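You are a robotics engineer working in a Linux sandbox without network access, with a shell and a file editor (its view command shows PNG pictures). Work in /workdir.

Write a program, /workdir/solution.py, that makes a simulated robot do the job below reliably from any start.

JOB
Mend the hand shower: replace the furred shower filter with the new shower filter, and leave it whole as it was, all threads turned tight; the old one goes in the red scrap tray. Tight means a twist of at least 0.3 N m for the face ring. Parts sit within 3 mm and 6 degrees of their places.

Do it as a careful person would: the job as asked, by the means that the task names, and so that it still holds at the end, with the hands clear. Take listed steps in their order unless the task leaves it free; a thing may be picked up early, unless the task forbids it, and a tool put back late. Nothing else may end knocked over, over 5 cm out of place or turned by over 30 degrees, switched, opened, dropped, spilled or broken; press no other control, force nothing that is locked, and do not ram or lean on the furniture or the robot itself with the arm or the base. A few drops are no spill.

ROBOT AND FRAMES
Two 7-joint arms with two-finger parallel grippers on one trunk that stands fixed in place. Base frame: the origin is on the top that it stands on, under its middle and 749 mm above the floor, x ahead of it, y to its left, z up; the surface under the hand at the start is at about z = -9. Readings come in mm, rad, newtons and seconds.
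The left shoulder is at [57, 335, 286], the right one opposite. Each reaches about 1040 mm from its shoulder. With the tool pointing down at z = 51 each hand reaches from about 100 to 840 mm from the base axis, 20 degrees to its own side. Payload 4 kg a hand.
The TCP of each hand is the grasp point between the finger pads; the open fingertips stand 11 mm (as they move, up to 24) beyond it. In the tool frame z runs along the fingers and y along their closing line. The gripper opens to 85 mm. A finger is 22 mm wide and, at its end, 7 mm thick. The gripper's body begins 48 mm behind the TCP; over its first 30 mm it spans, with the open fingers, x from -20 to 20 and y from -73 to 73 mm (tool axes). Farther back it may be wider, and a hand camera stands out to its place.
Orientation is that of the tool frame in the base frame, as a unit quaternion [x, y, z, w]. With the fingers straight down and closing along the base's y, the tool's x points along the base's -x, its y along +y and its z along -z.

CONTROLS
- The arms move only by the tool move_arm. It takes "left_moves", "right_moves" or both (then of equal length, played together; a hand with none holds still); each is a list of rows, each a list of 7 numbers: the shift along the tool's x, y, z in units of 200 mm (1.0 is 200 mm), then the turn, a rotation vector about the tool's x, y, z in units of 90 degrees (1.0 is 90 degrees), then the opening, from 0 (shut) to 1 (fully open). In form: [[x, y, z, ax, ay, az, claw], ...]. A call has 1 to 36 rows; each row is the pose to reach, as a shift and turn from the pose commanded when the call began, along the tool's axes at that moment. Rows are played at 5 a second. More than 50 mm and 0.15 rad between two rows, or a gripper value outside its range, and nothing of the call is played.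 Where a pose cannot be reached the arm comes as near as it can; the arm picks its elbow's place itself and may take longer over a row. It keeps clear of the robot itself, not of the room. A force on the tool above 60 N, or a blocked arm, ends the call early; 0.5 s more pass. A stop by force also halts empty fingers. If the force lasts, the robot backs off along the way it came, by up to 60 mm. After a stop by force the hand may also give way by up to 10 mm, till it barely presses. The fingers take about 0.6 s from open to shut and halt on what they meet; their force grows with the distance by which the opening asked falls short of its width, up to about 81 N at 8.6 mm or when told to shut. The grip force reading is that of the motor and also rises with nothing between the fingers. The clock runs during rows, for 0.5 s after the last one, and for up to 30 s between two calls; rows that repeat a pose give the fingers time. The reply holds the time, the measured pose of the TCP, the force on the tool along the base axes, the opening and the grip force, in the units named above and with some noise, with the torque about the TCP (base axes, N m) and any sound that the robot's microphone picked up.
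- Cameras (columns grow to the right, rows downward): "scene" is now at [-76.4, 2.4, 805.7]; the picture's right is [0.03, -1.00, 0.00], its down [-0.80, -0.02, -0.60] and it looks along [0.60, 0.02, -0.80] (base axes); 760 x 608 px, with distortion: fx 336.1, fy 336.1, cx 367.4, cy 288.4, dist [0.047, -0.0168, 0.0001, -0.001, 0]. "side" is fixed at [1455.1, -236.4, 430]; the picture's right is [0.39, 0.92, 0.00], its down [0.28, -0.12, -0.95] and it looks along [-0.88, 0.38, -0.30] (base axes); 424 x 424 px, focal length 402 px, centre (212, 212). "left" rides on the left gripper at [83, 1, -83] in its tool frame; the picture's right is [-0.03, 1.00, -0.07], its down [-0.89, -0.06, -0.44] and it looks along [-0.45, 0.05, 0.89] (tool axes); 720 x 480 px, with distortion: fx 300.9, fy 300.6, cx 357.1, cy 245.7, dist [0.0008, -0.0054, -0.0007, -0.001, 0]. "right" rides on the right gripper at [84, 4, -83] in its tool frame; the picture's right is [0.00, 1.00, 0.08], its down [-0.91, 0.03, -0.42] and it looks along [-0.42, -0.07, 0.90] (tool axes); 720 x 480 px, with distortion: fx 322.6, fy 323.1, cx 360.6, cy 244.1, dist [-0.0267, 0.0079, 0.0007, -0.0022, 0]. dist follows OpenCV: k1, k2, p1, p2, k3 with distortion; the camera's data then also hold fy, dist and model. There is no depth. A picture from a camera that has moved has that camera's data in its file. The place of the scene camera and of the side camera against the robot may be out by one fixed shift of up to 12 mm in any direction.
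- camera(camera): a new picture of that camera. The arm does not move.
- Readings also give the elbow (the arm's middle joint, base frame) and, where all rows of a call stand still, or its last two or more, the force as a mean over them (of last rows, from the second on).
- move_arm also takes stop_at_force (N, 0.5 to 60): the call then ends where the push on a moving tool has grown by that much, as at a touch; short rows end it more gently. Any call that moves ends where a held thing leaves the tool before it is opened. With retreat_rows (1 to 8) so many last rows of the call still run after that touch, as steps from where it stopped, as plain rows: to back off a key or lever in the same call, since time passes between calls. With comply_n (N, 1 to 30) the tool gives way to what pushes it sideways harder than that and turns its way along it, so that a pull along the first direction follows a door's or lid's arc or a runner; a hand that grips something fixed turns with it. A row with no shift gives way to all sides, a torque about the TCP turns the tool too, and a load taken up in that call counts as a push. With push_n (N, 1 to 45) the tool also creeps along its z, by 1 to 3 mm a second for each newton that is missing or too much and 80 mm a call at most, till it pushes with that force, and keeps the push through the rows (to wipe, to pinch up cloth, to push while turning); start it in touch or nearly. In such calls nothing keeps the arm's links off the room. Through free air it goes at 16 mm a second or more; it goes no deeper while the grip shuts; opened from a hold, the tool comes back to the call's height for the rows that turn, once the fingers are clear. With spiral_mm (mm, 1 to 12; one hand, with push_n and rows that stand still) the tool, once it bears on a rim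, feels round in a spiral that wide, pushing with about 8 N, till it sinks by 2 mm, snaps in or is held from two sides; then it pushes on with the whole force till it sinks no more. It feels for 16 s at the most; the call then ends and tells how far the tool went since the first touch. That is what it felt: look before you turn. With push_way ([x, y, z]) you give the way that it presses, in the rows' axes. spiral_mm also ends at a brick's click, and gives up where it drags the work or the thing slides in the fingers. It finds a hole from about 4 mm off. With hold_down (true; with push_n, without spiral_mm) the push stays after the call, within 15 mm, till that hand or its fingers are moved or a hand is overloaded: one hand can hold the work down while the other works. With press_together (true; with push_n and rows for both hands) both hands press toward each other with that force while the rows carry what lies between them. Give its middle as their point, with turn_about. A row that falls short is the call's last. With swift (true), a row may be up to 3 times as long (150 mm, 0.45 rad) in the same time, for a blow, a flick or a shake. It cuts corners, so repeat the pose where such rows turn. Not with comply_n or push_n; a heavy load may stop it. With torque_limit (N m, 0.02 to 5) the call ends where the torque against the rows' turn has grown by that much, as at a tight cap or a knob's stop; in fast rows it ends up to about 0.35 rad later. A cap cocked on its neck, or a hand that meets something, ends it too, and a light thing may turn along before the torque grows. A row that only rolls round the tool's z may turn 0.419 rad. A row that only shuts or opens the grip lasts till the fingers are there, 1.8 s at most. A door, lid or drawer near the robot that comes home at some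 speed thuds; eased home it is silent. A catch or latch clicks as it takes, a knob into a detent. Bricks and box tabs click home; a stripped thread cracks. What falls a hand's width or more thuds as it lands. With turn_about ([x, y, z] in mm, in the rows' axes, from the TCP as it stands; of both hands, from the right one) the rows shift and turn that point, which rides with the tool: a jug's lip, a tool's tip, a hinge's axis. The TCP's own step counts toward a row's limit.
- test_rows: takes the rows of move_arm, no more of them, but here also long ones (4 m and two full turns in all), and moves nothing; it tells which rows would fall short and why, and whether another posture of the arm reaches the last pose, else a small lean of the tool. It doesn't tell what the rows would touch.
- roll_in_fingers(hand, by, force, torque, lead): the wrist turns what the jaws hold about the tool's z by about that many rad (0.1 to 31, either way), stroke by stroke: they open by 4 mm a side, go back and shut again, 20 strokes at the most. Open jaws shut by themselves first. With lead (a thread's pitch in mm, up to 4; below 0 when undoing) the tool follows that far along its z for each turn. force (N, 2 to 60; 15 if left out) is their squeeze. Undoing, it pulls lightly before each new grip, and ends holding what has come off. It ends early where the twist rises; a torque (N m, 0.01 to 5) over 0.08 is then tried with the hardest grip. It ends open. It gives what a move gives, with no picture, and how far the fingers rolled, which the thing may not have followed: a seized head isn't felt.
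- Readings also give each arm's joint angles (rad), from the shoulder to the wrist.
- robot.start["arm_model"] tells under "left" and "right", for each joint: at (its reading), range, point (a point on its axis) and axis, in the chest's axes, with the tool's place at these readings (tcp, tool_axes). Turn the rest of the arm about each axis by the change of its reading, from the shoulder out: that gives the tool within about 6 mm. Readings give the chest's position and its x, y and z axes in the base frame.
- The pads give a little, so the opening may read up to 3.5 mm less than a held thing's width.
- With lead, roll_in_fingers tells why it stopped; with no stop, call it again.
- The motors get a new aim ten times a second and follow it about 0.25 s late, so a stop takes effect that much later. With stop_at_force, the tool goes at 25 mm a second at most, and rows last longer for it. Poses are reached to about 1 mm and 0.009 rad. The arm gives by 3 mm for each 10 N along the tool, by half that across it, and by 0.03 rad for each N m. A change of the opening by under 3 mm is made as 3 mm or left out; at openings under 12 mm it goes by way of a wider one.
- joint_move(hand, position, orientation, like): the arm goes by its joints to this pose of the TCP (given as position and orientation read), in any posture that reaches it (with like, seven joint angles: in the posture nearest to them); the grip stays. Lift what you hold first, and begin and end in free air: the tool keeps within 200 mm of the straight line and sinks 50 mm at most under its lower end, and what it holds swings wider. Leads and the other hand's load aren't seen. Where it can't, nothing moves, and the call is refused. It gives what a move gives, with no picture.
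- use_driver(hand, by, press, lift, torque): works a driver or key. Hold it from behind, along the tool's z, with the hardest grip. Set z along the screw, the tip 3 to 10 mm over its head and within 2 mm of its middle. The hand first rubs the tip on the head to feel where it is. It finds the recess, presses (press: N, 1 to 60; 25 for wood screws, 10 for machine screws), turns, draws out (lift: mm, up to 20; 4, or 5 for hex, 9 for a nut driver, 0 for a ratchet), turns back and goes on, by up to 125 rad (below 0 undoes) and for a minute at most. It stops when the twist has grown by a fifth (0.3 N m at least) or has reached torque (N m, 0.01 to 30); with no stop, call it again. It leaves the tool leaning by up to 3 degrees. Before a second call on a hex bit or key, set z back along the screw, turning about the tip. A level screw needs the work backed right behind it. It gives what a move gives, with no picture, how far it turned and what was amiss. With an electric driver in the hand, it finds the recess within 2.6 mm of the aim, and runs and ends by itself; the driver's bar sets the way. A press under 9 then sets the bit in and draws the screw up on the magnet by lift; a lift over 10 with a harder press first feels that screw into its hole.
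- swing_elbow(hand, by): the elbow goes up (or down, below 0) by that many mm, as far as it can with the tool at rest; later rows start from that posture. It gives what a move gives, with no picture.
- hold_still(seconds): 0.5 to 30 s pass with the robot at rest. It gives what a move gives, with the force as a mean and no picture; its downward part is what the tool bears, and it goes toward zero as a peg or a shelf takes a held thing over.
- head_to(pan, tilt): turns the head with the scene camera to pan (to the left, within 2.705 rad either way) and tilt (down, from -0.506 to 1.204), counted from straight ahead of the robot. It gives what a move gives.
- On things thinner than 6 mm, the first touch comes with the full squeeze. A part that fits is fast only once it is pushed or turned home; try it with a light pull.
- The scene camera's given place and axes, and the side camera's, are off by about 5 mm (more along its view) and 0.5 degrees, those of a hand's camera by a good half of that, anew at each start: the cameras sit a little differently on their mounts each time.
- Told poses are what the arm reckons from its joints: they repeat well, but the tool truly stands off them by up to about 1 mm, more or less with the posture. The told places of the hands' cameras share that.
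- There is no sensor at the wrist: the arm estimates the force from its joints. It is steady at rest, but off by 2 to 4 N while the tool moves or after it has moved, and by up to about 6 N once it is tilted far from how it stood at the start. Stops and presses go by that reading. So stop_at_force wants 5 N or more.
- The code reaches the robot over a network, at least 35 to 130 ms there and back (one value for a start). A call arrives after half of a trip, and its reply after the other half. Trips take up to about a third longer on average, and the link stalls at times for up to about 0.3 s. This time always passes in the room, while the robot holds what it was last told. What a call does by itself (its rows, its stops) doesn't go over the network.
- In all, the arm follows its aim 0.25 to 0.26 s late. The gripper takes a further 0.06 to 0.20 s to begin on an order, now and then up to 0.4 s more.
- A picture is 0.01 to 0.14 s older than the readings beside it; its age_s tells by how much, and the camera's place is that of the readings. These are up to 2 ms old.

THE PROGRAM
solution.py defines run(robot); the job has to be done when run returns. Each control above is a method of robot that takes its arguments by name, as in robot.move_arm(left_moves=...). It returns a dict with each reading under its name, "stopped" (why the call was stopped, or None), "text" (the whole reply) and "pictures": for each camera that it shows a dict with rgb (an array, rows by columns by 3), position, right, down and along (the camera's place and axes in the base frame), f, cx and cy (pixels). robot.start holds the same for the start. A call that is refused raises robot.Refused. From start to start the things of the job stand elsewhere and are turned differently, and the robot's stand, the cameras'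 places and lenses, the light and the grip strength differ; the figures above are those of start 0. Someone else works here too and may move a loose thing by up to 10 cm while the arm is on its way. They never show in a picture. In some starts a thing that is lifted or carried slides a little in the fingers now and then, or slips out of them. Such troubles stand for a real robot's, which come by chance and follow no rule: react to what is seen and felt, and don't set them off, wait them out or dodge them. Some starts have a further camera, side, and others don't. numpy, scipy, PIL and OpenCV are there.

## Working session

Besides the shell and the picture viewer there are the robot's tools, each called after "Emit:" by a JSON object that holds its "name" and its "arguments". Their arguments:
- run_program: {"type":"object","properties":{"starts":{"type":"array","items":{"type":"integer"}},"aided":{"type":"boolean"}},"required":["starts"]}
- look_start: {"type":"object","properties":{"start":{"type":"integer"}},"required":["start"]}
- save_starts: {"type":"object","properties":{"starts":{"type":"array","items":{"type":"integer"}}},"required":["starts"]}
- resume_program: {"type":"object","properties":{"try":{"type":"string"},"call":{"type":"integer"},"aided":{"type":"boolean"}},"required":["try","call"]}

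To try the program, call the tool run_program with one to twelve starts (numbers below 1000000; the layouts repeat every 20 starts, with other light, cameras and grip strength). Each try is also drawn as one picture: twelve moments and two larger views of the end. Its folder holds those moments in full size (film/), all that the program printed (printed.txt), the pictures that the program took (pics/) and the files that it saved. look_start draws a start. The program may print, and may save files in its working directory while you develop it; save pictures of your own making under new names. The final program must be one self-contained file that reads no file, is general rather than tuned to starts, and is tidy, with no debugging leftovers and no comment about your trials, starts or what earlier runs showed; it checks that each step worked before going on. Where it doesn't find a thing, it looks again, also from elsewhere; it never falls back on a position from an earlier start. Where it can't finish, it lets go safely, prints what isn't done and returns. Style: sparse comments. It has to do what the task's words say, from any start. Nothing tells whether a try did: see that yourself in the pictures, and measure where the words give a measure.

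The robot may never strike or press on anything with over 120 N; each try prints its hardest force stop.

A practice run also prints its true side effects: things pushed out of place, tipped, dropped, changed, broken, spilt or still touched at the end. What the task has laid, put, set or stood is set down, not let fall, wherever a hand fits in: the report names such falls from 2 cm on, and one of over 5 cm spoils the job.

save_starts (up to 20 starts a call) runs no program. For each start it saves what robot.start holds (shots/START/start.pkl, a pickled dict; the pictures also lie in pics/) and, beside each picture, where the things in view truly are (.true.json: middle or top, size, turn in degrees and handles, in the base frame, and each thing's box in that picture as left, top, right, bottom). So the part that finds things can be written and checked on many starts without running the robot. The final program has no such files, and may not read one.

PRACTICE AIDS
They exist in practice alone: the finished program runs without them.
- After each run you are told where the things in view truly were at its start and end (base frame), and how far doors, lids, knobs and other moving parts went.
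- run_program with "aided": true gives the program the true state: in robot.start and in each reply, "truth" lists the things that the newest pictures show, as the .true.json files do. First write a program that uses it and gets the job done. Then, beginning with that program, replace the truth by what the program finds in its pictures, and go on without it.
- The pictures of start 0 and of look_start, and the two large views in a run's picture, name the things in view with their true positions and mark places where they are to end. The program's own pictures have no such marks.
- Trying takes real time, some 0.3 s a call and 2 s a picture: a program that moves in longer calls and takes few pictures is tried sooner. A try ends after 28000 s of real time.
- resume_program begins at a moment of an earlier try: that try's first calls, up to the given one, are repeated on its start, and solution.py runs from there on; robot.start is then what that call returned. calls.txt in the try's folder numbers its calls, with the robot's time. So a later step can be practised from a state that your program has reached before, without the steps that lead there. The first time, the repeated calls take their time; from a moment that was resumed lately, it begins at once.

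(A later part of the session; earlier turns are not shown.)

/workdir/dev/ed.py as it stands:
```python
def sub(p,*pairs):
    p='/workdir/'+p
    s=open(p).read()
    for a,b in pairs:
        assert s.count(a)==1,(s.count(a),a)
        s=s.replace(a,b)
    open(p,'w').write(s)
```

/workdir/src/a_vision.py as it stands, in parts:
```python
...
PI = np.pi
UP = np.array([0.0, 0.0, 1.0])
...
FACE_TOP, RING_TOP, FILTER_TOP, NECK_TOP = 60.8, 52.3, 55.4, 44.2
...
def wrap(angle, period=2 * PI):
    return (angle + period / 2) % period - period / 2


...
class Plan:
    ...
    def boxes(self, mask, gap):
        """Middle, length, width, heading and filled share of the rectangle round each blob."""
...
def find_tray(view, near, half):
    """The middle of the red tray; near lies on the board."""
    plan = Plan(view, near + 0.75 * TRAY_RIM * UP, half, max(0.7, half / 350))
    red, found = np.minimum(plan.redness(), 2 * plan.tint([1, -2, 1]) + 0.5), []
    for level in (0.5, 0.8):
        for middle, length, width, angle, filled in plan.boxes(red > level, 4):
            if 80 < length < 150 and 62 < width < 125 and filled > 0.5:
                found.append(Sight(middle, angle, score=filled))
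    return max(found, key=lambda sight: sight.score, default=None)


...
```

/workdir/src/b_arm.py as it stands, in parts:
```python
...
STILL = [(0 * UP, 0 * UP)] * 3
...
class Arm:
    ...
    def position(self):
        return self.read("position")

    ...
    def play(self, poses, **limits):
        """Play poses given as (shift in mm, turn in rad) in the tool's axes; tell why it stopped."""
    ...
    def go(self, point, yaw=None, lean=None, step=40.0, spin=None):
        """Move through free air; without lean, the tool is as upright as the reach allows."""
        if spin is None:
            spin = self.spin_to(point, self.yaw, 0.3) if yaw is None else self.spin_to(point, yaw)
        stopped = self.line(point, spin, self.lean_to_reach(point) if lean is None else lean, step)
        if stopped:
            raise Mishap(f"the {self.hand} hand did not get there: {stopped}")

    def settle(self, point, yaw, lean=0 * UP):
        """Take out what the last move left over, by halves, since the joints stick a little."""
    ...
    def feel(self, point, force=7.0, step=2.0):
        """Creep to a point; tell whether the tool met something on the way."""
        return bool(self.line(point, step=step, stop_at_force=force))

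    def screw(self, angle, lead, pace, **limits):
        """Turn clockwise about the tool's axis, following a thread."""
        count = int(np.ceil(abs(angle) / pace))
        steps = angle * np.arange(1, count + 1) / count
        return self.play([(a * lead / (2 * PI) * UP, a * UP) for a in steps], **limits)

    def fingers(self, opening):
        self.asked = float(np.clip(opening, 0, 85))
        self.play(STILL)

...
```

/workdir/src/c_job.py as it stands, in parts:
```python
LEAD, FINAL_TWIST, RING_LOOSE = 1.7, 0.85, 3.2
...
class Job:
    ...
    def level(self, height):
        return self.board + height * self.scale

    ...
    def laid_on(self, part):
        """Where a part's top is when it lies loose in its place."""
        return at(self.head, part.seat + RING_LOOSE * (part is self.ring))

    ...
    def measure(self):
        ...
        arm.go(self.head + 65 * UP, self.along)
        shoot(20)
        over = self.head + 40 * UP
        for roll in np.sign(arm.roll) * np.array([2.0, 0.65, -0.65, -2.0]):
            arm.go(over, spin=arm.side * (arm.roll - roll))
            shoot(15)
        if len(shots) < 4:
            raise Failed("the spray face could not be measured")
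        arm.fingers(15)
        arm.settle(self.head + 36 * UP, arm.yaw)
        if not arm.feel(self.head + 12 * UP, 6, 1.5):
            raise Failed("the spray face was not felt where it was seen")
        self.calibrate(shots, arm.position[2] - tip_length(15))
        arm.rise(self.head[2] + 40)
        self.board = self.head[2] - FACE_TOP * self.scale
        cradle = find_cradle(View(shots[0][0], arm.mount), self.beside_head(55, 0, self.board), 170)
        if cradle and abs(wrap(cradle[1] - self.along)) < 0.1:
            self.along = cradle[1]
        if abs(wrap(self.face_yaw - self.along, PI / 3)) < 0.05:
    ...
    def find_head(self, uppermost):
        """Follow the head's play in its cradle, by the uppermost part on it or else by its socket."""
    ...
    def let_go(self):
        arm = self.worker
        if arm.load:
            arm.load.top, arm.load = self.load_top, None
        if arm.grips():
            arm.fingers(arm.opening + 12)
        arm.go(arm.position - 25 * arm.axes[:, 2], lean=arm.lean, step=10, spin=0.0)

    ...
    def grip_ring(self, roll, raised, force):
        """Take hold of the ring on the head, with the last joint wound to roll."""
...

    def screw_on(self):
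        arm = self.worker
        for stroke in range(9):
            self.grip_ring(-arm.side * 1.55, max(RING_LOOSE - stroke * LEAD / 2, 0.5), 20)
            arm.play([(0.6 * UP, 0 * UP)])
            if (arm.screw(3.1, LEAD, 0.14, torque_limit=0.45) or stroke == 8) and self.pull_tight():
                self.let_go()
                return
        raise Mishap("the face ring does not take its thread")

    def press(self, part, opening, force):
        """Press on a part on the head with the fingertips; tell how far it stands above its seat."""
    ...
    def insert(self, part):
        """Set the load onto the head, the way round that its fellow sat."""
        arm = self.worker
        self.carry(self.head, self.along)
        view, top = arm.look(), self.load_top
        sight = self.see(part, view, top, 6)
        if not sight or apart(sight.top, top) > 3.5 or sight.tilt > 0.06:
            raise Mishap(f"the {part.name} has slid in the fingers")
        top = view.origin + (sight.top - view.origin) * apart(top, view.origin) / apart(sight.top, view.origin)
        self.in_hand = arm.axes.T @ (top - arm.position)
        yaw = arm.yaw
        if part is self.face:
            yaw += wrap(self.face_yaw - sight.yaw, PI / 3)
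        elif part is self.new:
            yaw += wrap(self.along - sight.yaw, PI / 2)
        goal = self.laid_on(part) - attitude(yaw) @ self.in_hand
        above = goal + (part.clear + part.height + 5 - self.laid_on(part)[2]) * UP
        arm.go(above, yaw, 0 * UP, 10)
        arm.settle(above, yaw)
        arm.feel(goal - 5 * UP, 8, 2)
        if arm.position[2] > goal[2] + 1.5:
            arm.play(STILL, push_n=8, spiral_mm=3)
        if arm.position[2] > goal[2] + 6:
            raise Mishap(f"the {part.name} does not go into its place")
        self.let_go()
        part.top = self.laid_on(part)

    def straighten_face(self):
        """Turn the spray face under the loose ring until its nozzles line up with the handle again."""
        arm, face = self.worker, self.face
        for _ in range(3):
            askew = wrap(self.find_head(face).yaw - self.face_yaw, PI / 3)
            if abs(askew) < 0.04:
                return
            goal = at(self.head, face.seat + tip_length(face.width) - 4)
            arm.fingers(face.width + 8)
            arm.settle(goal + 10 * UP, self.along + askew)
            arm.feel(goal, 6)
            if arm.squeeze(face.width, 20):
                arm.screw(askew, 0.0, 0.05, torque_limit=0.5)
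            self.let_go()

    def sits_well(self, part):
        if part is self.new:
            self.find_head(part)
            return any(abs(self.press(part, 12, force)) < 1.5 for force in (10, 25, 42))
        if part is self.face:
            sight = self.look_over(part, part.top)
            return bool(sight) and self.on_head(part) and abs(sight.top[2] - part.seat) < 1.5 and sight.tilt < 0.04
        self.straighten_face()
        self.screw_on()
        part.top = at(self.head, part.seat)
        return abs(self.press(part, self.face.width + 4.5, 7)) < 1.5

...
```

```bash
cd /workdir && cat dev/log.py dev/build.sh dev/cam.py dev/cases.py dev/state.py dev/x1.py dev/ed.py dev/show.sh dev/pic.py dev/mont.py; echo ------; cat /tmp/t.py; ls runs
```

```text
# ---- development logging (not part of the final program)
import functools as _ft, traceback as _tb
_LOG = open('log.txt', 'w'); _ST = {'n': 0, 'truth': {}, 'depth': 0}
def _w(*a): print('  ' * _ST['depth'], *a, file=_LOG, flush=True)
def _f(x):
    if isinstance(x, Sight): return f"S({np.round(x.top,1).tolist()} yaw {np.degrees(x.yaw):.1f} tilt {np.degrees(x.tilt):.1f} sc {x.score:.2f})"
    if isinstance(x, Part): return x.name
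    if isinstance(x, View): return 'view'
    if isinstance(x, np.ndarray): return str(np.round(x, 1).tolist()) if x.size < 8 else 'array'
    if isinstance(x, float): return f"{x:.2f}"
    if isinstance(x, tuple): return '(' + ', '.join(map(_f, x)) + ')'
    if isinstance(x, list): return f'list{len(x)}'
    return str(x)
class _Robot:
    def __init__(s, robot): s._r = robot; s.start = robot.start; s.Refused = robot.Refused
    def __getattr__(s, name):
        fn = getattr(s._r, name)
        def call(**kw):
            r = fn(**kw); _ST['n'] += 1
            if name == 'camera':
                p = r['pictures'][kw['camera']]
                _w(f"#{_ST['n']} camera {kw['camera']} {_f(p['position'])}")
            elif 'clock' in r:
                h = _ST['h'] = 'left' if 'left_moves' in kw else 'right' if 'right_moves' in kw else _ST.get('h', 'left')
                e = Rotation.from_matrix(Rotation.from_quat(r[h + '_orientation']).as_matrix() @ DOWN).as_euler('ZYX', degrees=True)
                x = [l[:110] for l in r['text'].split('\n') if not l.startswith(('left_', 'right_', 'left j', 'right j', 'chest', 'head', 'clock'))]
                _w(f"#{_ST['n']} {name[:4]} {h[0]} t{r['clock']} {r[h+'_position']} {_f(e)} F{r[h+'_ft_force']} Tz{r[h+'_wrist_torque'][2]} op{r[h+'_opening']} gf{r[h+'_gripper_force']} q{np.round(r[h+'_joint angles'],1).tolist()} el{np.round(r[h+'_elbow']).astype(int).tolist()}".replace(', ', ' '), *x)
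            for o in r.get('truth', []):
                if 'centre' in o:
                    v = np.array(o['centre'] + [o['yaw'], o['tilt']]); old = _ST['truth'].get(o['name'])
                    if old is None or abs(v - old).max() > (0.5 if name == 'camera' else 1.5):
                        _ST['truth'][o['name']] = v; _w('      T', o['name'], v.astype(int).tolist())
            return {k: v for k, v in r.items() if k != 'truth'}
        return call
def _trace(name, fn):
    @_ft.wraps(fn)
    def g(self, *a, **k):
        quiet = name in ('see', 'calibrate')
        if not quiet: _w('>', name, *map(_f, a))
        if name in ('remove', 'scrap', 'fit'):
            import pickle
            st = {k: v for k, v in vars(self).items() if k in ('head', 'along', 'board', 'scale', 'face_yaw', 'handle_held')}
            st.update(tray=vars(self.tray), parts=[vars(p) for p in self.parts], hand=self.worker.hand, arms=[(x.asked, x.mount, x.stiffness) for x in self.arms], step=(name, a[0].name))
            pickle.dump(st, open(f"state_{_ST['n']}.pkl", 'wb'))
        _ST['depth'] += 1
        try: r = fn(self, *a, **k)
        except Exception as e:
            _w('!', name, type(e).__name__, str(e)[:150])
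            if name in ('remove', 'scrap', 'fit'): print('#%d' % _ST['n'], str(e)[:110])
            raise
        finally: _ST['depth'] -= 1
        if name == 'follow_tray': _w('= tray', _f(self.tray))
        if name == 'find_head': _w('= head', _f(self.head))
        if name == 'calibrate': _w('= calibrate', np.round(self.worker.mount, 4).tolist(), _f(self.head), _f(np.degrees(self.face_yaw)), round(self.scale, 4))
        elif quiet: _w('=', name, *map(_f, a), '->', _f(r))
        elif r is not None: _w('<', name, _f(r))
        return r
    return g
import inspect as _in
for _n, _fn in list(vars(Job).items()):
    if _in.isfunction(_fn) and not _in.isgeneratorfunction(_fn) and _n not in ('__init__', 'level', 'beside_head', 'from_cradle', 'room', 'laid_on', 'on_head', 'in_tray', 'persist'):
        setattr(Job, _n, _trace(_n, _fn))
_run = run
def run(robot):
    try: _run(_Robot(robot))
    except Exception: print(_tb.format_exc()[-900:])
#!/bin/bash
cd /workdir; cat src/a_vision.py src/b_arm.py src/c_job.py "$@" > solution.py; python3 -c "import ast;ast.parse(open('solution.py').read())"
import numpy as np, cv2, json
def load(f):
    p=json.load(open(f[:-4]+'.json')); p={k:(np.array(v) if isinstance(v,list) else v) for k,v in p.items()}
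    p['rgb']=cv2.imread(f)[:,:,::-1].copy(); return p
def project(p,X):
    d=np.asarray(X,float)-p['position']; z=d@p['along']; x=d@p['right']/z; y=d@p['down']/z
    k1,k2,p1,p2,k3=p.get('dist',np.zeros(5)); r=x*x+y*y; g=1+r*(k1+r*(k2+r*k3))
    return np.stack([p['cx']+p['f']*(x*g+2*p1*x*y+p2*(r+2*x*x)),p['cy']+p.get('fy',p['f'])*(y*g+p1*(r+2*y*y)+2*p2*x*y)],-1)
def plane(p,o,eu,ev,ur,vr,res):
    u=np.arange(*ur,res); v=np.arange(*vr,res); U,V=np.meshgrid(u,v[::-1])
    m=project(p,np.array(o)+U[...,None]*np.array(eu)+V[...,None]*np.array(ev)).astype(np.float32)
    im=cv2.remap(p['rgb'],m[...,0],m[...,1],cv2.INTER_CUBIC)[:,:,::-1].copy()
    for a in range(-300,300,10):
        if ur[0]<a<ur[1]:
            x=int((a-ur[0])/res); cv2.line(im,(x,0),(x,8),(0,255,255)); cv2.putText(im,str(a),(x-8,20),0,0.33,(0,255,255))
            for b in range(-300,300,10):
                if vr[0]<b<vr[1]: cv2.circle(im,(x,int((v[-1]-b)/res)),1,(0,255,255),-1)
        if vr[0]<a<vr[1]:
            y=int((v[-1]-a)/res); cv2.line(im,(0,y),(8,y),(0,255,255)); cv2.putText(im,str(a),(10,y+3),0,0.33,(0,255,255))
    return im
import sys,re,glob,numpy as np
sys.path.insert(0,'/workdir/dev')
from cam import load
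from pic import pic
def cases(run):
    mount=None; scale=1; n=None; truth={}; head=None; op=None; pend=[]
    for l in open(f'/workdir/runs/{run}/log.txt'):
        m=re.search(r'= calibrate (\[.*?\]) (\[.*?\]) (\S+) (\S+)',l)
        if m: mount=np.array(eval(m[1])); head=np.array(eval(m[2])); scale=float(m[4])
        m=re.search(r'#(\d+) camera',l)
        if m: n=int(m[1])
        m=re.search(r' op([\d.]+) gf([\d.]+)',l)
        if m: op=float(m[2])
        m=re.search(r' T (.*?) (\[.*\])',l)
        if m: truth[m[1]]=eval(m[2])
        m=re.search(r'= see (.*?) view (\[.*?\]) (\S+) -> (.*)',l)
        if m: yield dict(run=run,n=n,part=m[1],near=np.array(eval(m[2])),half=float(m[3]),res=m[4],mount=mount,scale=scale,truth=dict(truth),head=head,gf=op)
def picture(c): return load(pic(c['run'],c['n']))
import sys,base64
b=base64.b64encode(open(f'/workdir/runs/{sys.argv[1]}/state_{sys.argv[2]}.pkl','rb').read()).decode()
print(f'''

def restore(self):
    import pickle, base64
    st = pickle.loads(base64.b64decode("{b}"))
    self.tray = Sight(**st.pop('tray'))
    for p, v in zip(self.parts, st.pop('parts')): vars(p).update(v)
    for a, v in zip(self.arms, st.pop('arms')): a.asked, a.mount, a.stiffness = v
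    if st.pop('hand') == 'right': self.worker, self.helper = self.helper, self.worker
    self.first = st.pop('step'); vars(self).update(st)
''')

def run(robot):
    job = Job(robot)
    arm = max(job.arms, key=lambda a: float(a.read("gripper_force")))
    arm.asked = arm.opening - 4.2
    start = arm.position
    arm.feel(start - 15 * UP, 8, 2)
    arm.look()
    for _ in range(8):
        if arm.feel(arm.position - 2 * UP, 5, 1): break
        arm.look()
        if arm.read("ft_force")[2] > 6: break
    arm.look()
    arm.play([(0 * UP, 0 * UP)] * 3, push_n=8, spiral_mm=2.5)
    print(arm.readings['text'].split('\n')[0][:300], arm.readings['stopped'])
    arm.look()
    arm.fingers(arm.opening + 12)
    arm.look()
def sub(p,*pairs):
    p='/workdir/'+p
    s=open(p).read()
    for a,b in pairs:
        assert s.count(a)==1,(s.count(a),a)
        s=s.replace(a,b)
    open(p,'w').write(s)
#!/bin/bash
# run from to
awk -v a="#$2" -v b="#$3" '$1==a{p=1} p{print} $1==b{exit}' /workdir/runs/$1/log.txt | sed 's/ q\[.*\] el\[[^]]*\]//; s/^ *//; s/ t[0-9.]* \[/ [/; s/stopped in row \([0-9]*\) ([a-z ]*): \(.\{22\}\).*/STOP \1 \2/' | cut -c1-170
import sys,glob,re
def pic(run,n):
    files=sorted(f for f in glob.glob(f'/workdir/runs/{run}/pics/*.png') if not f.split('/')[-1].startswith('000_'))
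    files.sort(key=lambda f:int(f.split('/')[-1].split('_')[0]))
    ns=[int(m) for m in re.findall(r'#(\d+) camera',open(f'/workdir/runs/{run}/log.txt').read())]
    return files[ns.index(int(n))]
if __name__=='__main__':
    print(' '.join(pic(*a.split(':')) for a in sys.argv[1:]))
import sys,cv2,numpy as np
def mont(ims,cols):
    h=max(i.shape[0] for i in ims); w=max(i.shape[1] for i in ims)
    ims=[cv2.copyMakeBorder(i,0,h-i.shape[0],0,w-i.shape[1],cv2.BORDER_CONSTANT) for i in ims]
    while len(ims)%cols: ims.append(np.zeros_like(ims[0]))
    return np.vstack([np.hstack(ims[j:j+cols]) for j in range(0,len(ims),cols)])
if __name__=='__main__':
    # out cols scale x0,y0,x1,y1 files
    out,cols,sc,box=sys.argv[1],int(sys.argv[2]),float(sys.argv[3]),list(map(int,sys.argv[4].split(',')))
    ims=[]
    for f in sys.argv[5:]:
        im=cv2.imread(f)[box[1]:box[3],box[0]:box[2]]
        im=cv2.resize(im,None,fx=sc,fy=sc,interpolation=cv2.INTER_CUBIC if sc>1 else cv2.INTER_AREA)
        cv2.putText(im,f.split('/')[-1][:-4],(3,14),0,0.5,(0,255,255),1)
        ims.append(im)
    cv2.imwrite(out,mont(ims,cols))
------
import sys; sys.path.insert(0,'dev')
from cases import *
from mont import mont
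exec(open('src/a_vision.py').read())
ims=[]
for r in sorted(glob.glob('runs/01[46]_*')):
    L=open(r+'/log.txt').read(); c=next(cases(r[5:])); T=np.array(eval(re.search(r'T red scrap tray (\[.*\])',L)[1]))
    out=[]
    for n in re.findall(r'> follow_tray\n\s+#(\d+) camera',L):
        v=View(load(pic(r[5:],n)),c['mount']); near=at(T,c['head'][2]-60.8*c['scale'])
        s=find_tray(v,near,190); out.append('None' if not s else f'{apart(s.top,T):.0f}')
        if not s and len(ims)<4: ims.append(cv2.resize(v.rgb[:,:,::-1],None,fx=.6,fy=.6))
    print(r[5:],*out,end=' | ')
if ims: cv2.imwrite('v/a.png',mont(ims,4))
002_start0
003_start0
004_start0
005_start0
006_start0
007_start0
008_start0
009_start0
010_start0
012_start0
012_start1
013_start0
013_start10
013_start11
013_start12
013_start2
013_start3
013_start4
013_start5
013_start6
013_start7
013_start8
013_start9
014_start0
014_start11
014_start12
014_start13
014_start14
014_start6
014_start8
014_start9
015_start14
016_start15
016_start16
016_start17
016_start18
016_start19
016_start2
016_start3
016_start6
```

```bash
cd /workdir && mkdir -p bak && cp -r src bak/src_016 && cat > /tmp/e.py <<'E'
import sys; sys.path.insert(0,'/workdir/dev')
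from ed import sub
sub('src/a_vision.py',('''    for level in (0.5, 0.8):
        for middle, length, width, angle, filled in plan.boxes(red > level, 4):
            if 80 < length < 150 and 62 < width < 125 and filled > 0.5:
''','''    for level, gap in product((0.5, 0.8), (4, 25)):
        for middle, length, width, angle, filled in plan.boxes(red > level, gap):
            if 80 < length < 160 and 62 < width < 135 and filled > 0.35:
'''))
E
python3 /tmp/e.py; python3 /tmp/t.py; grep -h "scrap tray" -A8 shots/0/pics/000_scene.true.json | head -30; ls shots/0 shots/0/pics
```

```text
014_start0 2 3 | 014_start11 2 3 | 014_start12 2 2 | 014_start13 2 3 1 2 | 014_start14 1 3 | 014_start6 0 0 1 | 014_start8 2 2 2 2 | 014_start9 1 1 | 016_start15 1 1 | 016_start16 2 2 2 | 016_start17 3 1 3 2 2 0 1 0 0 0 | 016_start18 1 1 1 | 016_start19 1 2 | 016_start2 1 1 | 016_start3 1 1 | 016_start6 0 0 | {"time_s": 0.0, "things": [{"name": "new shower filter", "centre": [373.0, 60.0, 9.0], "size": [27.0, 27.0, 20.0], "yaw": 153.0, "tilt": 0, "foot_top_z": [-2.0, 19.0], "box": [342, 327, 352, 339]}, {"name": "spray face", "centre": [515.0, 8.0, 49.0], "size": [47.0, 46.0, 16.0], "yaw": 7.0, "tilt": 0, "foot_top_z": [41.0, 57.0], "box": [360, 275, 376, 288]}, {"name": "face ring", "centre": [515.0, 8.0, 41.0], "size": [54.0, 54.0, 16.0], "yaw": 7.0, "tilt": 0, "foot_top_z": [33.0, 49.0], "box": [358, 276, 377, 293]}, {"name": "red scrap tray", "top": [736.0, 142.0, 3.0], "size": [98.0, 78.0], "yaw": -30.0}, {"name": "bin liner roll", "centre": [448.0, 354.0, 76.0], "size": [50.0, 50.0, 170.0], "yaw": 131.0, "tilt": 0, "foot_top_z": [-9.0, 161.0], "box": [215, 267, 254, 317]}, {"name": "hand shower body", "centre": [586.0, 17.0, 25.0], "size": [197.0, 54.0, 32.0], "yaw": 7.0, "tilt": 0,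 "foot_top_z": [10.0, 41.0], "box": [358, 243, 377, 296]}, {"name": "shower repair board", "centre": [538.0, 48.0, 12.0], "size": [743.0, 307.0, 43.0], "yaw": 7.0, "tilt": 0, "foot_top_z": [-9.0, 34.0], "box": [300, 203, 430, 420]}, {"name": "shampoo dispenser bottle", "centre": [234.0, -332.0, 56.0], "size": [49.0, 49.0, 130.0], "yaw": -19.0, "tilt": 0, "foot_top_z": [-9.0, 121.0], "box": [493, 363, 531, 404]}, {"name": "red scrap tray", "centre": [736.0, 142.0, 10.0], "size": [104.0, 84.0, 24.0], "yaw": -30.0, "tilt": 0, "foot_top_z": [-2.0, 22.0], "box": [311, 221, 347, 252]}, {"name": "hand shower leaflet", "centre": [814.0, 365.0, 124.0], "size": [420.0, 193.0, 265.0], "yaw": 9.0, "tilt": 0, "foot_top_z": [-9.0, 256.0], "box": [228, 116, 296, 271]}]}
shots/0:
pics
start.pkl

shots/0/pics:
000_left.json
000_left.png
000_left.true.json
000_right.json
000_right.png
000_right.true.json
000_scene.json
000_scene.png
000_scene.true.json
000_side.json
000_side.png
000_side.true.json
```

```bash
cd /workdir && cat dev/t_coarse.py; python3 dev/t_coarse.py 2>&1 | tail -42 | cut -c1-110
```

```text
import sys,pickle,json; sys.path.insert(0,'src'); sys.path.insert(0,'dev')
from a_vision import *
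import cam,glob
for d in sorted(glob.glob('shots/*'),key=lambda s:int(s[6:])):
    s=pickle.load(open(f'{d}/start.pkl','rb'))
    seen={}
    for c in glob.glob(f'{d}/pics/*.true.json'):
        for o in json.load(open(c))['things']:
            o.setdefault('centre',o.get('top')); seen.setdefault(o['name'],o)
    out=[d]
    for c in ['scene','left','right']:
        v=View(s['pictures'][c]); r=find_cradle(v,np.array([500,0,0.]),500); t=find_tray(v,np.array([500,0,0.]),500)
        f=seen['spray face']
        out.append('%-34s'%('%s %s'%(None if r is None else ((r[0]-f['centre'])[:2].round(0).tolist(),round(np.degrees(r[1])-f['yaw'])), None if t is None else (t[0]-seen['red scrap tray']['centre'])[:2].round())))
    print(*out)
for f in sorted(glob.glob('runs/002*/pics/*right.png')+glob.glob('runs/003*/pics/*right.png')):
    r=find_face(View(cam.load(f)),np.array([510,0,60.]),30,0.967)
    print(f, r and (r.top.round(2),np.degrees([r.yaw,r.tilt]).round(1),r.score))
Traceback (most recent call last):
  File "/workdir/dev/t_coarse.py", line 14, in <module>
    out.append('%-34s'%('%s %s'%(None if r is None else ((r[0]-f['centre'])[:2].round(0).tolist(),round(np.deg
                                                                                                              
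TypeError: 'Sight' object is not subscriptable
```

```bash
cd /workdir && sed -i 's/(t\[0\]-seen/(t.top-seen/; /^for f in sorted/,$d' dev/t_coarse.py && python3 dev/t_coarse.py 2>&1 | sed 's/\.0//g; s/  */ /g' | cut -c7-100
```

```text
0 ([-1, 12], 0) [ 2. 12.] ([2, -1], 0) [ 2. -2.] ([-3, 0], 0) [-6. -1.] 
1 ([4, -6], 0) [ 4. -1.] None None ([-2, -5], 0) [-3. -4.] 
2 ([-0, 10], 0) [-0. 9.] ([-5, 6], 0) [-12. 5.] ([1, -7], 0) [-5. -6.] 
3 ([7, 8], 0) [8. 9.] ([0, -2], -1) [ 2. -2.] ([5, -1], 0) [ 2. -1.] 
4 ([-22, 17], -1) [-24. 15.] ([1, 4], 0) [-3. 4.] ([0, -1], 0) [-22. 20.] 
5 ([-20, -9], -1) [-27. -12.] ([-1, -1], -1) [-2. -3.] ([4, -0], -1) None 
6 ([11, -1], 1) [13. -8.] ([4, -3], 0) [ 3. -4.] ([1, -11], 0) [ -4. -13.] 
7 ([-1, -10], -1) [ -2. -13.] ([-2, 1], 0) [-5. 0.] ([-8, -5], -1) [-12. -8.] 
8 ([5, 10], 0) [ 3. 13.] None None ([-6, -6], 1) [-4. -5.] 
9 ([4, -1], 1) [ 8. -0.] ([-4, -1], 0) [-1. 0.] ([2, -1], 0) None 
10 ([2, 1], -1) [-5. -4.] ([1, 3], 1) [-2. 2.] ([-7, -5], -1) [-8. -8.] 
11 ([-7, -4], 0) [-4. -3.] ([3, 3], 1) [-2. 2.] ([-6, -6], 0) [-8. -6.] 
12 ([0, -9], -1) [ -5. -11.] ([-1, 4], 0) [-6. 4.] ([-2, -7], 0) None 
13 ([-8, 4], -1) [-13. 5.] ([2, -6], 0) None ([-3, -0], -1) [-4. 0.] 
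14 ([10, 3], 0) [11. 1.] ([0, 1], 1) None ([-2, -4], 0) [-9. -5.] 
15 ([3, 1], 0) [2. 1.] ([-1, 0], 0) [-3. -4.] ([0, -7], -1) [ -5. -11.] 
16 ([-20, 7], 0) [-25. 8.] ([2, -1], 0) [ 1. -4.] ([-0, -4], 0) None 
17 ([-3, 1], 0) [-4. -2.] ([2, -2], -1) [ 5. -2.] ([2, -2], 0) None 
18 ([7, -8], 0) [12. -7.] ([1, 4], 1) [-2. 5.] ([-4, -6], 0) None 
19 ([-2, -11], 1) [-3. -8.] ([-4, -5], 1) [-3. -4.] ([-2, -5], 1) [-11. -9.] 
20 ([3, 5], 0) [3. 3.] ([-3, 5], 0) [-4. 4.] ([-7, -2], 0) None 
21 ([12, 6], 1) [14. 7.] None None ([-1, -3], 0) [-1. -3.] 
22 ([-15, -2], 0) [-21. -3.] ([3, -1], 1) [-2. -2.] ([1, -0], 0) [-5. -1.] 
23 ([9, 8], 0) [14. 9.] ([4, 1], 0) [8. 1.] ([-3, 1], -1) [-4. 3.] 
24 ([12, 5], 0) [15. 5.] ([-8, 1], -1) [-0. -3.] ([0, -4], -1) None 
25 ([6, -9], -1) [ 8. -9.] ([-4, 1], -1) [-6. -0.] ([-1, -1], -3) None 
26 ([6, 8], 0) [4. 8.] ([-3, -3], 0) [-3. -6.] ([-4, 1], 0) [-5. 2.] 
27 ([6, 5], 0) [6. 4.] ([-1, 6], 0) [-6. 6.] ([-5, -7], -1) None 
28 ([-1, -0], 1) [0. 4.] None None ([1, -0], 0) [1. 4.] 
29 ([-3, 7], 0) [-9. 6.] ([1, -3], 1) [ 4. -1.] ([0, 1], 0) None 
30 ([-8, -1], 0) [-9. -0.] ([2, 4], 0) [-5. 2.] ([-1, -0], 0) [-22. 7.] 
31 ([6, 4], 1) [3. 5.] ([-7, 12], 9) [-3. 2.] ([-2, -2], 0) [-18. 13.] 
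32 ([-0, -0], 0) [4. 1.] ([-3, 8], 0) [-6. 8.] ([1, -6], 0) None 
33 ([-6, -7], -1) [-7. -8.] ([2, -2], 0) [22. 22.] ([-0, -3], 0) [-1. -2.] 
34 ([-16, 3], 0) [-18. 3.] ([-3, -1], 0) [-4. -3.] ([-3, 0], 0) [-9. 0.] 
35 ([2, -10], -1) [ -0. -11.] ([-2, -8], 0) [ 1. -8.] ([-0, -2], 0) [-3. -5.] 
36 ([8, -15], 0) [ 4. -17.] ([5, 3], 0) [4. 2.] ([-1, -4], -1) None 
37 ([20, -11], -1) [ 25. -12.] ([-1, -4], -1) [ 9. -6.] ([1, 0], -1) None 
38 ([-9, -0], 1) [-16. -1.] ([-4, -1], 0) [-7. -2.] ([-4, -3], 0) [-12. -7.] 
39 ([2, 7], 1) [-6. 4.] ([-5, 9], 1) [ 1. -2.] ([6, -1], 0) [-2. 5.] 
```

```bash
cd /workdir && awk '/> insert face ring/{p=1} p{print} /> screw_on/{exit}' runs/016_start2/log.txt | sed 's/ q\[.*\] el\[[^]]*\]//; s/^ *//; s/stopped in row \([0-9]*\) ([a-z ]*): \(.\{22\}\).*/STOP \1 \2/' | cut -c1-190; grep -m3 calibrate runs/016_start2/log.txt | tail -1;  grep calibrate runs/016_start2/log.txt | tail -1; tail -3 runs/016_start2/log.txt | cut -c1-100; cat runs/016_start2/printed.txt
```

```text
> insert face ring
> carry [484.4, -26.9, 60.0] -0.00
#243 move l t351.8 [375.2 -48.8 58.7] [-0.1 -0.1 -0.1] F[-2.6 -0.2 -0.2] Tz0.17 op53.6 gf33.5
T face ring [376, -49, 42, 168, 0]
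#244 move l t352.9 [406.2 -42.1 58.2] [-0.1 -0.1 0.0] F[-1.5 -0.5 -0.8] Tz0.16 op53.6 gf33.4
T face ring [407, -42, 42, 168, 0]
#245 move l t354.1 [405.9 -42.4 94.2] [-0.1 -0.1 0.0] F[-1.3 -0.2 -2.9] Tz0.03 op53.6 gf33.6
T face ring [407, -43, 78, 168, 0]
#246 move l t355.7 [484.9 -27.0 93.6] [-0.1 -0.1 0.0] F[-0.6 -0.9 -0.9] Tz0.24 op53.6 gf33.3
T face ring [486, -27, 77, 168, 0]
#247 camera left [402.8, -28.9, 175.6]
= see face ring view [485.3, -26.9, 84.9] 6 -> S([485.1, -26.6, 84.9] yaw 0.0 tilt 0.0 sc 0.81)
#248 move l t356.9 [483.6 -26.9 90.6] [-0.1 0.5 -0.2] F[-0.5 -0.8 -0.6] Tz0.29 op53.6 gf33.2
T face ring [484, -27, 74, 168, 1]
#249 move l t357.9 [484.7 -27.0 89.8] [-0.1 -0.1 0.0] F[-0.3 -0.1 -1.3] Tz0.26 op53.6 gf33.0
T face ring [486, -27, 73, 168, 0]
#250 move l t358.9 [483.6 -27.4 90.1] [-0.1 -0.1 0.0] F[-0.6 0.5 -0.6] Tz0.15 op53.6 gf34.0
#251 move l t359.8 [483.6 -27.4 90.0] [-0.1 -0.1 0.0] F[-0.6 0.5 -0.6] Tz0.14 op53.6 gf33.5
#252 move l t360.8 [483.6 -27.4 90.0] [-0.1 -0.1 0.0] F[-0.5 0.5 -0.6] Tz0.15 op53.6 gf33.5
#253 move l t364.2 [484.9 -28.1 70.9] [-0.1 0.0 0.1] F[-3.2 -3.1 -1.1] Tz0.23 op53.6 gf33.1 STOP 14 the force on the tool 
T face ring [486, -28, 54, 168, 0]
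#254 move l t374.6 [481.9 -27.4 63.6] [0.2 -0.3 -0.0] F[-0.7 0.0 1.0] Tz0.16 op53.6 gf33.4 the left tool went since the first touch: [-3.0, 0.7, -3.8] STOP 3 it sank and bears agai
T new shower filter [483, -27, 45, 90, 2]
T face ring [483, -27, 47, 168, 1]
> let_go
#255 move l t376.0 [481.9 -27.4 63.6] [0.2 -0.3 -0.0] F[-0.6 -0.3 -0.5] Tz0.17 op66.0 gf0.0
T hand shower body [555, -27, 28, 0, 0]
#256 move l t377.4 [482.2 -27.9 88.7] [0.2 -0.5 -0.0] F[-2.4 -0.5 -0.3] Tz0.16 op66.0 gf0.1
> sits_well face ring
> straighten_face
> find_head spray face
#257 move l t378.4 [481.3 -27.7 97.7] [0.2 -0.3 -0.0] F[-2.0 -0.5 -1.6] Tz-0.07 op66.0 gf0.1
#258 move l t379.4 [485.1 -26.5 88.6] [-0.2 -0.3 0.1] F[-1.4 1.7 1.7] Tz0.26 op66.0 gf0.1
#259 camera left [402.8, -28.5, 170.0]
T new shower filter [483, -26, 45, 90, 1]
T spray face [483, -27, 52, 0, 0]
T face ring [483, -27, 47, 168, 0]
T furred shower filter [712, 71, 15, 15, 0]
T red scrap tray [712, 62, 11, 122, 0]
= see spray face view [484.4, -26.9, 60.0] 20 -> S([482.7, -26.6, 59.8] yaw -0.5 tilt 0.4 sc 1.00)
= head [482.7, -26.6, 60.0]
< find_head S([482.7, -26.6, 59.8] yaw -0.5 tilt 0.4 sc 1.00)
> screw_on
     = calibrate [-1.3119, 5.1332, 2.9729, -0.0054, -0.0041, 0.0012] [489.4, -26.5, 62.3] 0.07 0.9794
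     = calibrate [-0.8733, 0.5153, 3.0662, -0.0035, -0.009, 0.0015] [485.0, -27.2, 60.0] -0.06 0.9798
   > release_handle
 #344 move l t507.5 [482.1 -27.9 320.5] [-0.2 -0.1 0.0] F[-2.5 -0.5 -1.0] Tz0.4 op47.1 gf0.0 q[0.3 0
 #345 move l t510.6 [500.4 400.7 319.4] [16.9 0.1 -0.2] F[-1.4 -1.0 -0.2] Tz0.21 op47.1 gf0.0 q[-0.8
The hand shower is mended.
```

```bash
cd /workdir && cat > /tmp/e.py <<'E'
import sys; sys.path.insert(0,'/workdir/dev')
from ed import sub
sub('src/c_job.py',
('''        arm.fingers(15)
        arm.settle(self.head + 36 * UP, arm.yaw)
''','''        arm.go(over, self.along)
        arm.fingers(15)
        arm.settle(self.head + 36 * UP, self.along)
'''),
('''        above = goal + (part.clear + part.height + 5 - self.laid_on(part)[2]) * UP
        arm.go(above, yaw, 0 * UP, 10)
        arm.settle(above, yaw)
        arm.feel(goal - 5 * UP, 8, 2)
        if arm.position[2] > goal[2] + 1.5:
            arm.play(STILL, push_n=8, spiral_mm=3)
''','''        stops = [goal + (z + part.height - self.laid_on(part)[2]) * UP
                 for z in (part.clear + 5, self.level(NECK_TOP) + 4)]
        arm.go(stops[0], yaw, 0 * UP, 10)
        arm.settle(stops[0], yaw)
        if part is not self.new and not arm.feel(stops[1], 8, 2):
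            arm.settle(stops[1], yaw)
        arm.feel(goal - 5 * UP, 6, 1.5)
        if arm.position[2] > goal[2] + 3:
            arm.play(STILL, push_n=8, spiral_mm=3)
'''),
('''        """Turn the spray face under the loose ring until its nozzles line up with the handle again."""
        arm, face = self.worker, self.face
        for _ in range(3):
            askew = wrap(self.find_head(face).yaw - self.face_yaw, PI / 3)
            if abs(askew) < 0.04:
                return
''','''        """Turn the spray face back if the ring has dragged it round."""
        arm, face = self.worker, self.face
        for _ in range(2):
            askew = wrap(self.find_head(face).yaw - self.face_yaw, PI / 3)
            if abs(askew) < 0.06:
                return
'''),
('''                arm.screw(askew, 0.0, 0.05, torque_limit=0.5)
            self.let_go()
''','''                arm.screw(askew, 0.0, 0.05, torque_limit=0.3)
            self.let_go()
            self.screw_on(0.0)
'''),
('''    def screw_on(self):
        arm = self.worker
        for stroke in range(9):
            self.grip_ring(-arm.side * 1.55, max(RING_LOOSE - stroke * LEAD / 2, 0.5), 20)
''','''    def screw_on(self, raised):
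        arm = self.worker
        for stroke in range(9):
            self.grip_ring(-arm.side * 1.55, max(raised - stroke * LEAD / 2, 0.5), 20)
'''),
('''        self.straighten_face()
        self.screw_on()
''','''        sight = self.find_head(self.face)
        if sight.top[2] > self.face.seat + 0.5 or sight.tilt > 0.025:
            self.press(self.face, 15, 15)
        self.screw_on(RING_LOOSE)
        self.straighten_face()
'''))
E
python3 /tmp/e.py && dev/build.sh dev/log.py
```

```text
(no output)
```

Emit:
{"name": "run_program", "arguments": {"starts": [17,20,21,22,23,24,25,27], "aided": true}}

```text
start 17: the program ran to its end; ended at 468 s after 332 calls; force stops 0; side effects: none; picture: runs/017_start17/film.png
truly, at the start (base frame, mm): new shower filter middle [520.0, 23.0, 17.0], turned -177.0 degrees; spray face middle [521.0, -84.0, 59.0], turned -12.0 degrees; face ring middle [521.0, -84.0, 50.0], turned -12.0 degrees; red scrap tray top [790.0, -31.0, 10.0], turned 177.0 degrees; sparkling water bottle middle [553.0, -374.0, 98.0], turned -153.0 degrees; hand shower body middle [594.0, -100.0, 34.0], turned -12.0 degrees; shower repair board middle [558.0, -52.0, 21.0], turned -12.0 degrees
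truly, at the end (base frame, mm): new shower filter middle [520.0, -82.0, 51.0], turned 168.0 degrees; spray face middle [520.0, -82.0, 59.0], turned -13.0 degrees; face ring middle [520.0, -83.0, 50.0], turned 30.0 degrees; furred shower filter middle [789.0, -30.0, 21.0], turned 10.0 degrees; red scrap tray top [790.0, -31.0, 10.0], turned 177.0 degrees; sparkling water bottle middle [553.0, -374.0, 98.0], turned -153.0 degrees; hand shower body middle [593.0, -99.0, 34.0], turned -13.0 degrees
The hand shower is mended.

start 20: the program ran to its end; ended at 472 s after 331 calls; force stops 0; side effects: none; picture: runs/017_start20/film.png
truly, at the start (base frame, mm): new shower filter middle [373.0, 60.0, 9.0], turned 153.0 degrees; spray face middle [515.0, 8.0, 49.0], turned 7.0 degrees; face ring middle [515.0, 8.0, 41.0], turned 7.0 degrees; red scrap tray top [736.0, 142.0, 3.0], turned -30.0 degrees; bin liner roll middle [448.0, 354.0, 76.0], turned 131.0 degrees; hand shower body middle [586.0, 17.0, 25.0], turned 7.0 degrees; shower repair board middle [538.0, 48.0, 12.0], turned 7.0 degrees; shampoo dispenser bottle middle [234.0, -332.0, 56.0], turned -19.0 degrees; red scrap tray middle [736.0, 142.0, 10.0], turned -30.0 degrees
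truly, at the end (base frame, mm): new shower filter middle [515.0, 8.0, 42.0], turned -174.0 degrees; spray face middle [516.0, 9.0, 49.0], turned 7.0 degrees; face ring middle [516.0, 9.0, 41.0], turned -77.0 degrees; furred shower filter middle [739.0, 147.0, 13.0], turned 22.0 degrees; red scrap tray top [736.0, 142.0, 3.0], turned -30.0 degrees; bin liner roll middle [448.0, 354.0, 76.0], turned 131.0 degrees; shampoo dispenser bottle middle [234.0, -332.0, 56.0], turned -19.0 degrees; hand shower leaflet middle [814.0, 365.0, 124.0], turned 9.0 degrees
The hand shower is mended.

start 21: the program ran to its end; ended at 496 s after 354 calls; force stops 0; side effects: none; picture: runs/017_start21/film.png
truly, at the start (base frame, mm): new shower filter middle [473.0, 272.0, 19.0], turned -133.0 degrees; spray face middle [331.0, 182.0, 62.0], turned -122.0 degrees; face ring middle [331.0, 182.0, 53.0], turned -122.0 degrees; red scrap tray top [275.0, -106.0, 12.0], turned 154.0 degrees; hand shower body middle [291.0, 117.0, 36.0], turned -122.0 degrees; hand shower leaflet middle [458.0, -241.0, 133.0], turned -119.0 degrees; red scrap tray middle [275.0, -106.0, 19.0], turned 154.0 degrees; shower repair board middle [349.0, 136.0, 23.0], turned -122.0 degrees; sparkling water bottle middle [641.0, 52.0, 100.0], turned -127.0 degrees
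truly, at the end (base frame, mm): new shower filter middle [333.0, 184.0, 54.0], turned -123.0 degrees; spray face middle [333.0, 183.0, 62.0], turned -122.0 degrees; face ring middle [333.0, 183.0, 53.0], turned -19.0 degrees; furred shower filter middle [275.0, -106.0, 23.0], turned -107.0 degrees; red scrap tray top [275.0, -106.0, 12.0], turned 154.0 degrees; hand shower leaflet middle [458.0, -241.0, 133.0], turned -119.0 degrees; hand shower body middle [292.0, 118.0, 36.0], turned -122.0 degrees; shower repair board middle [349.0, 136.0, 23.0], turned -122.0 degrees; sparkling water bottle middle [641.0, 52.0, 100.0], turned -127.0 degrees
The hand shower is mended.

start 22: the program ran to its end; ended at 497 s after 364 calls; force stops 0; side effects: none; picture: runs/017_start22/film.png
truly, at the start (base frame, mm): new shower filter middle [382.0, 33.0, 11.0], turned 72.0 degrees; spray face middle [485.0, -27.0, 52.0], turned 0.0 degrees; face ring middle [485.0, -27.0, 44.0], turned 0.0 degrees; red scrap tray top [713.0, 63.0, 4.0], turned 122.0 degrees; tonic bottle middle [441.0, 284.0, 68.0], turned 127.0 degrees; hand shower body middle [558.0, -27.0, 28.0], turned 0.0 degrees; shower repair board middle [513.0, 11.0, 15.0], turned 0.0 degrees; red scrap tray middle [713.0, 63.0, 11.0], turned 122.0 degrees
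truly, at the end (base frame, mm): new shower filter middle [486.0, -28.0, 45.0], turned 92.0 degrees; spray face middle [485.0, -28.0, 52.0], turned 0.0 degrees; face ring middle [486.0, -27.0, 44.0], turned -66.0 degrees; furred shower filter middle [712.0, 62.0, 15.0], turned 16.0 degrees; red scrap tray top [713.0, 62.0, 4.0], turned 122.0 degrees; tonic bottle middle [441.0, 284.0, 68.0], turned 127.0 degrees; hand shower leaflet middle [806.0, 300.0, 126.0], turned 5.0 degrees
The hand shower is mended.

start 23: the program ran to its end; ended at 526 s after 338 calls; force stops 0; side effects: none; picture: runs/017_start23/film.png
truly, at the start (base frame, mm): new shower filter middle [506.0, 139.0, 17.0], turned -141.0 degrees; spray face middle [514.0, 54.0, 58.0], turned 14.0 degrees; face ring middle [514.0, 54.0, 50.0], turned 14.0 degrees; red scrap tray top [721.0, 187.0, 11.0], turned -69.0 degrees; shower repair board middle [532.0, 98.0, 21.0], turned 14.0 degrees; hand shower body middle [584.0, 71.0, 34.0], turned 14.0 degrees; red scrap tray middle [721.0, 187.0, 18.0], turned -69.0 degrees; hand shower leaflet middle [764.0, 448.0, 132.0], turned 11.0 degrees; china tooth beaker middle [691.0, -154.0, 44.0], turned 14.0 degrees
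truly, at the end (base frame, mm): new shower filter middle [509.0, 58.0, 51.0], turned -79.0 degrees; spray face middle [510.0, 57.0, 58.0], turned 13.0 degrees; face ring middle [510.0, 57.0, 50.0], turned 142.0 degrees; furred shower filter middle [719.0, 187.0, 21.0], turned 29.0 degrees; red scrap tray top [718.0, 188.0, 11.0], turned -69.0 degrees; hand shower leaflet middle [764.0, 448.0, 132.0], turned 11.0 degrees; china tooth beaker middle [691.0, -154.0, 44.0], turned 14.0 degrees
The hand shower is mended.

start 24: the program ran to its end; ended at 813 s after 622 calls; force stops 0; side effects: none; picture: runs/017_start24/film.png
truly, at the start (base frame, mm): new shower filter middle [467.0, 46.0, 13.0], turned 131.0 degrees; spray face middle [548.0, -49.0, 54.0], turned -2.0 degrees; face ring middle [548.0, -49.0, 46.0], turned -2.0 degrees; red scrap tray top [778.0, 24.0, 6.0], turned 90.0 degrees; shower repair board middle [578.0, -13.0, 17.0], turned -2.0 degrees; hand shower body middle [620.0, -52.0, 30.0], turned -2.0 degrees
truly, at the end (base frame, mm): new shower filter middle [547.0, -49.0, 46.0], turned 177.0 degrees; spray face middle [547.0, -49.0, 54.0], turned -3.0 degrees; face ring middle [547.0, -50.0, 46.0], turned 128.0 degrees; furred shower filter middle [781.0, 21.0, 17.0], turned 7.0 degrees; red scrap tray top [777.0, 23.0, 6.0], turned 90.0 degrees; wrapped toilet roll middle [843.0, -360.0, 45.0], turned -155.0 degrees
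#180 the new filter is no longer where it was seen
The hand shower is mended.

start 25: the program ran to its end; ended at 505 s after 331 calls; force stops 0; side effects: none; picture: runs/017_start25/film.png
truly, at the start (base frame, mm): new shower filter middle [475.0, 69.0, 15.0], turned 144.0 degrees; spray face middle [535.0, -49.0, 57.0], turned 3.0 degrees; face ring middle [535.0, -49.0, 48.0], turned 3.0 degrees; red scrap tray top [770.0, 35.0, 8.0], turned 18.0 degrees; shampoo dispenser bottle middle [454.0, 277.0, 62.0], turned -162.0 degrees; hand shower body middle [609.0, -46.0, 32.0], turned 3.0 degrees; shower repair board middle [562.0, -9.0, 19.0], turned 3.0 degrees
truly, at the end (base frame, mm): new shower filter middle [533.0, -50.0, 50.0], turned 97.0 degrees; spray face middle [533.0, -49.0, 57.0], turned 1.0 degrees; face ring middle [534.0, -49.0, 48.0], turned -117.0 degrees; furred shower filter middle [782.0, 26.0, 18.0], turned 17.0 degrees; red scrap tray top [770.0, 34.0, 8.0], turned 18.0 degrees; shampoo dispenser bottle middle [454.0, 277.0, 62.0], turned -162.0 degrees; coffee water tank middle [857.0, -333.0, 91.0], turned -161.0 degrees; hand shower leaflet middle [799.0, 279.0, 129.0], turned 4.0 degrees
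The hand shower is mended.

start 27: the program ran to its end; ended at 535 s after 359 calls; force stops 0; side effects: none; picture: runs/017_start27/film.png
truly, at the start (base frame, mm): new shower filter middle [311.0, 46.0, 9.0], turned -134.0 degrees; spray face middle [471.0, -61.0, 49.0], turned -4.0 degrees; face ring middle [471.0, -61.0, 41.0], turned -4.0 degrees; red scrap tray top [712.0, -1.0, 2.0], turned 38.0 degrees; tonic bottle middle [532.0, 287.0, 66.0], turned 30.0 degrees; hand shower body middle [543.0, -66.0, 25.0], turned -4.0 degrees; shower repair board middle [502.0, -26.0, 12.0], turned -4.0 degrees; red scrap tray middle [712.0, -1.0, 9.0], turned 38.0 degrees
truly, at the end (base frame, mm): new shower filter middle [471.0, -60.0, 42.0], turned -94.0 degrees; spray face middle [471.0, -61.0, 49.0], turned -5.0 degrees; face ring middle [471.0, -60.0, 41.0], turned 84.0 degrees; furred shower filter middle [720.0, 2.0, 13.0], turned 10.0 degrees; red scrap tray top [712.0, -1.0, 2.0], turned 38.0 degrees; tonic bottle middle [532.0, 287.0, 66.0], turned 30.0 degrees; hand shower body middle [542.0, -66.0, 25.0], turned -5.0 degrees
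The hand shower is mended.
```

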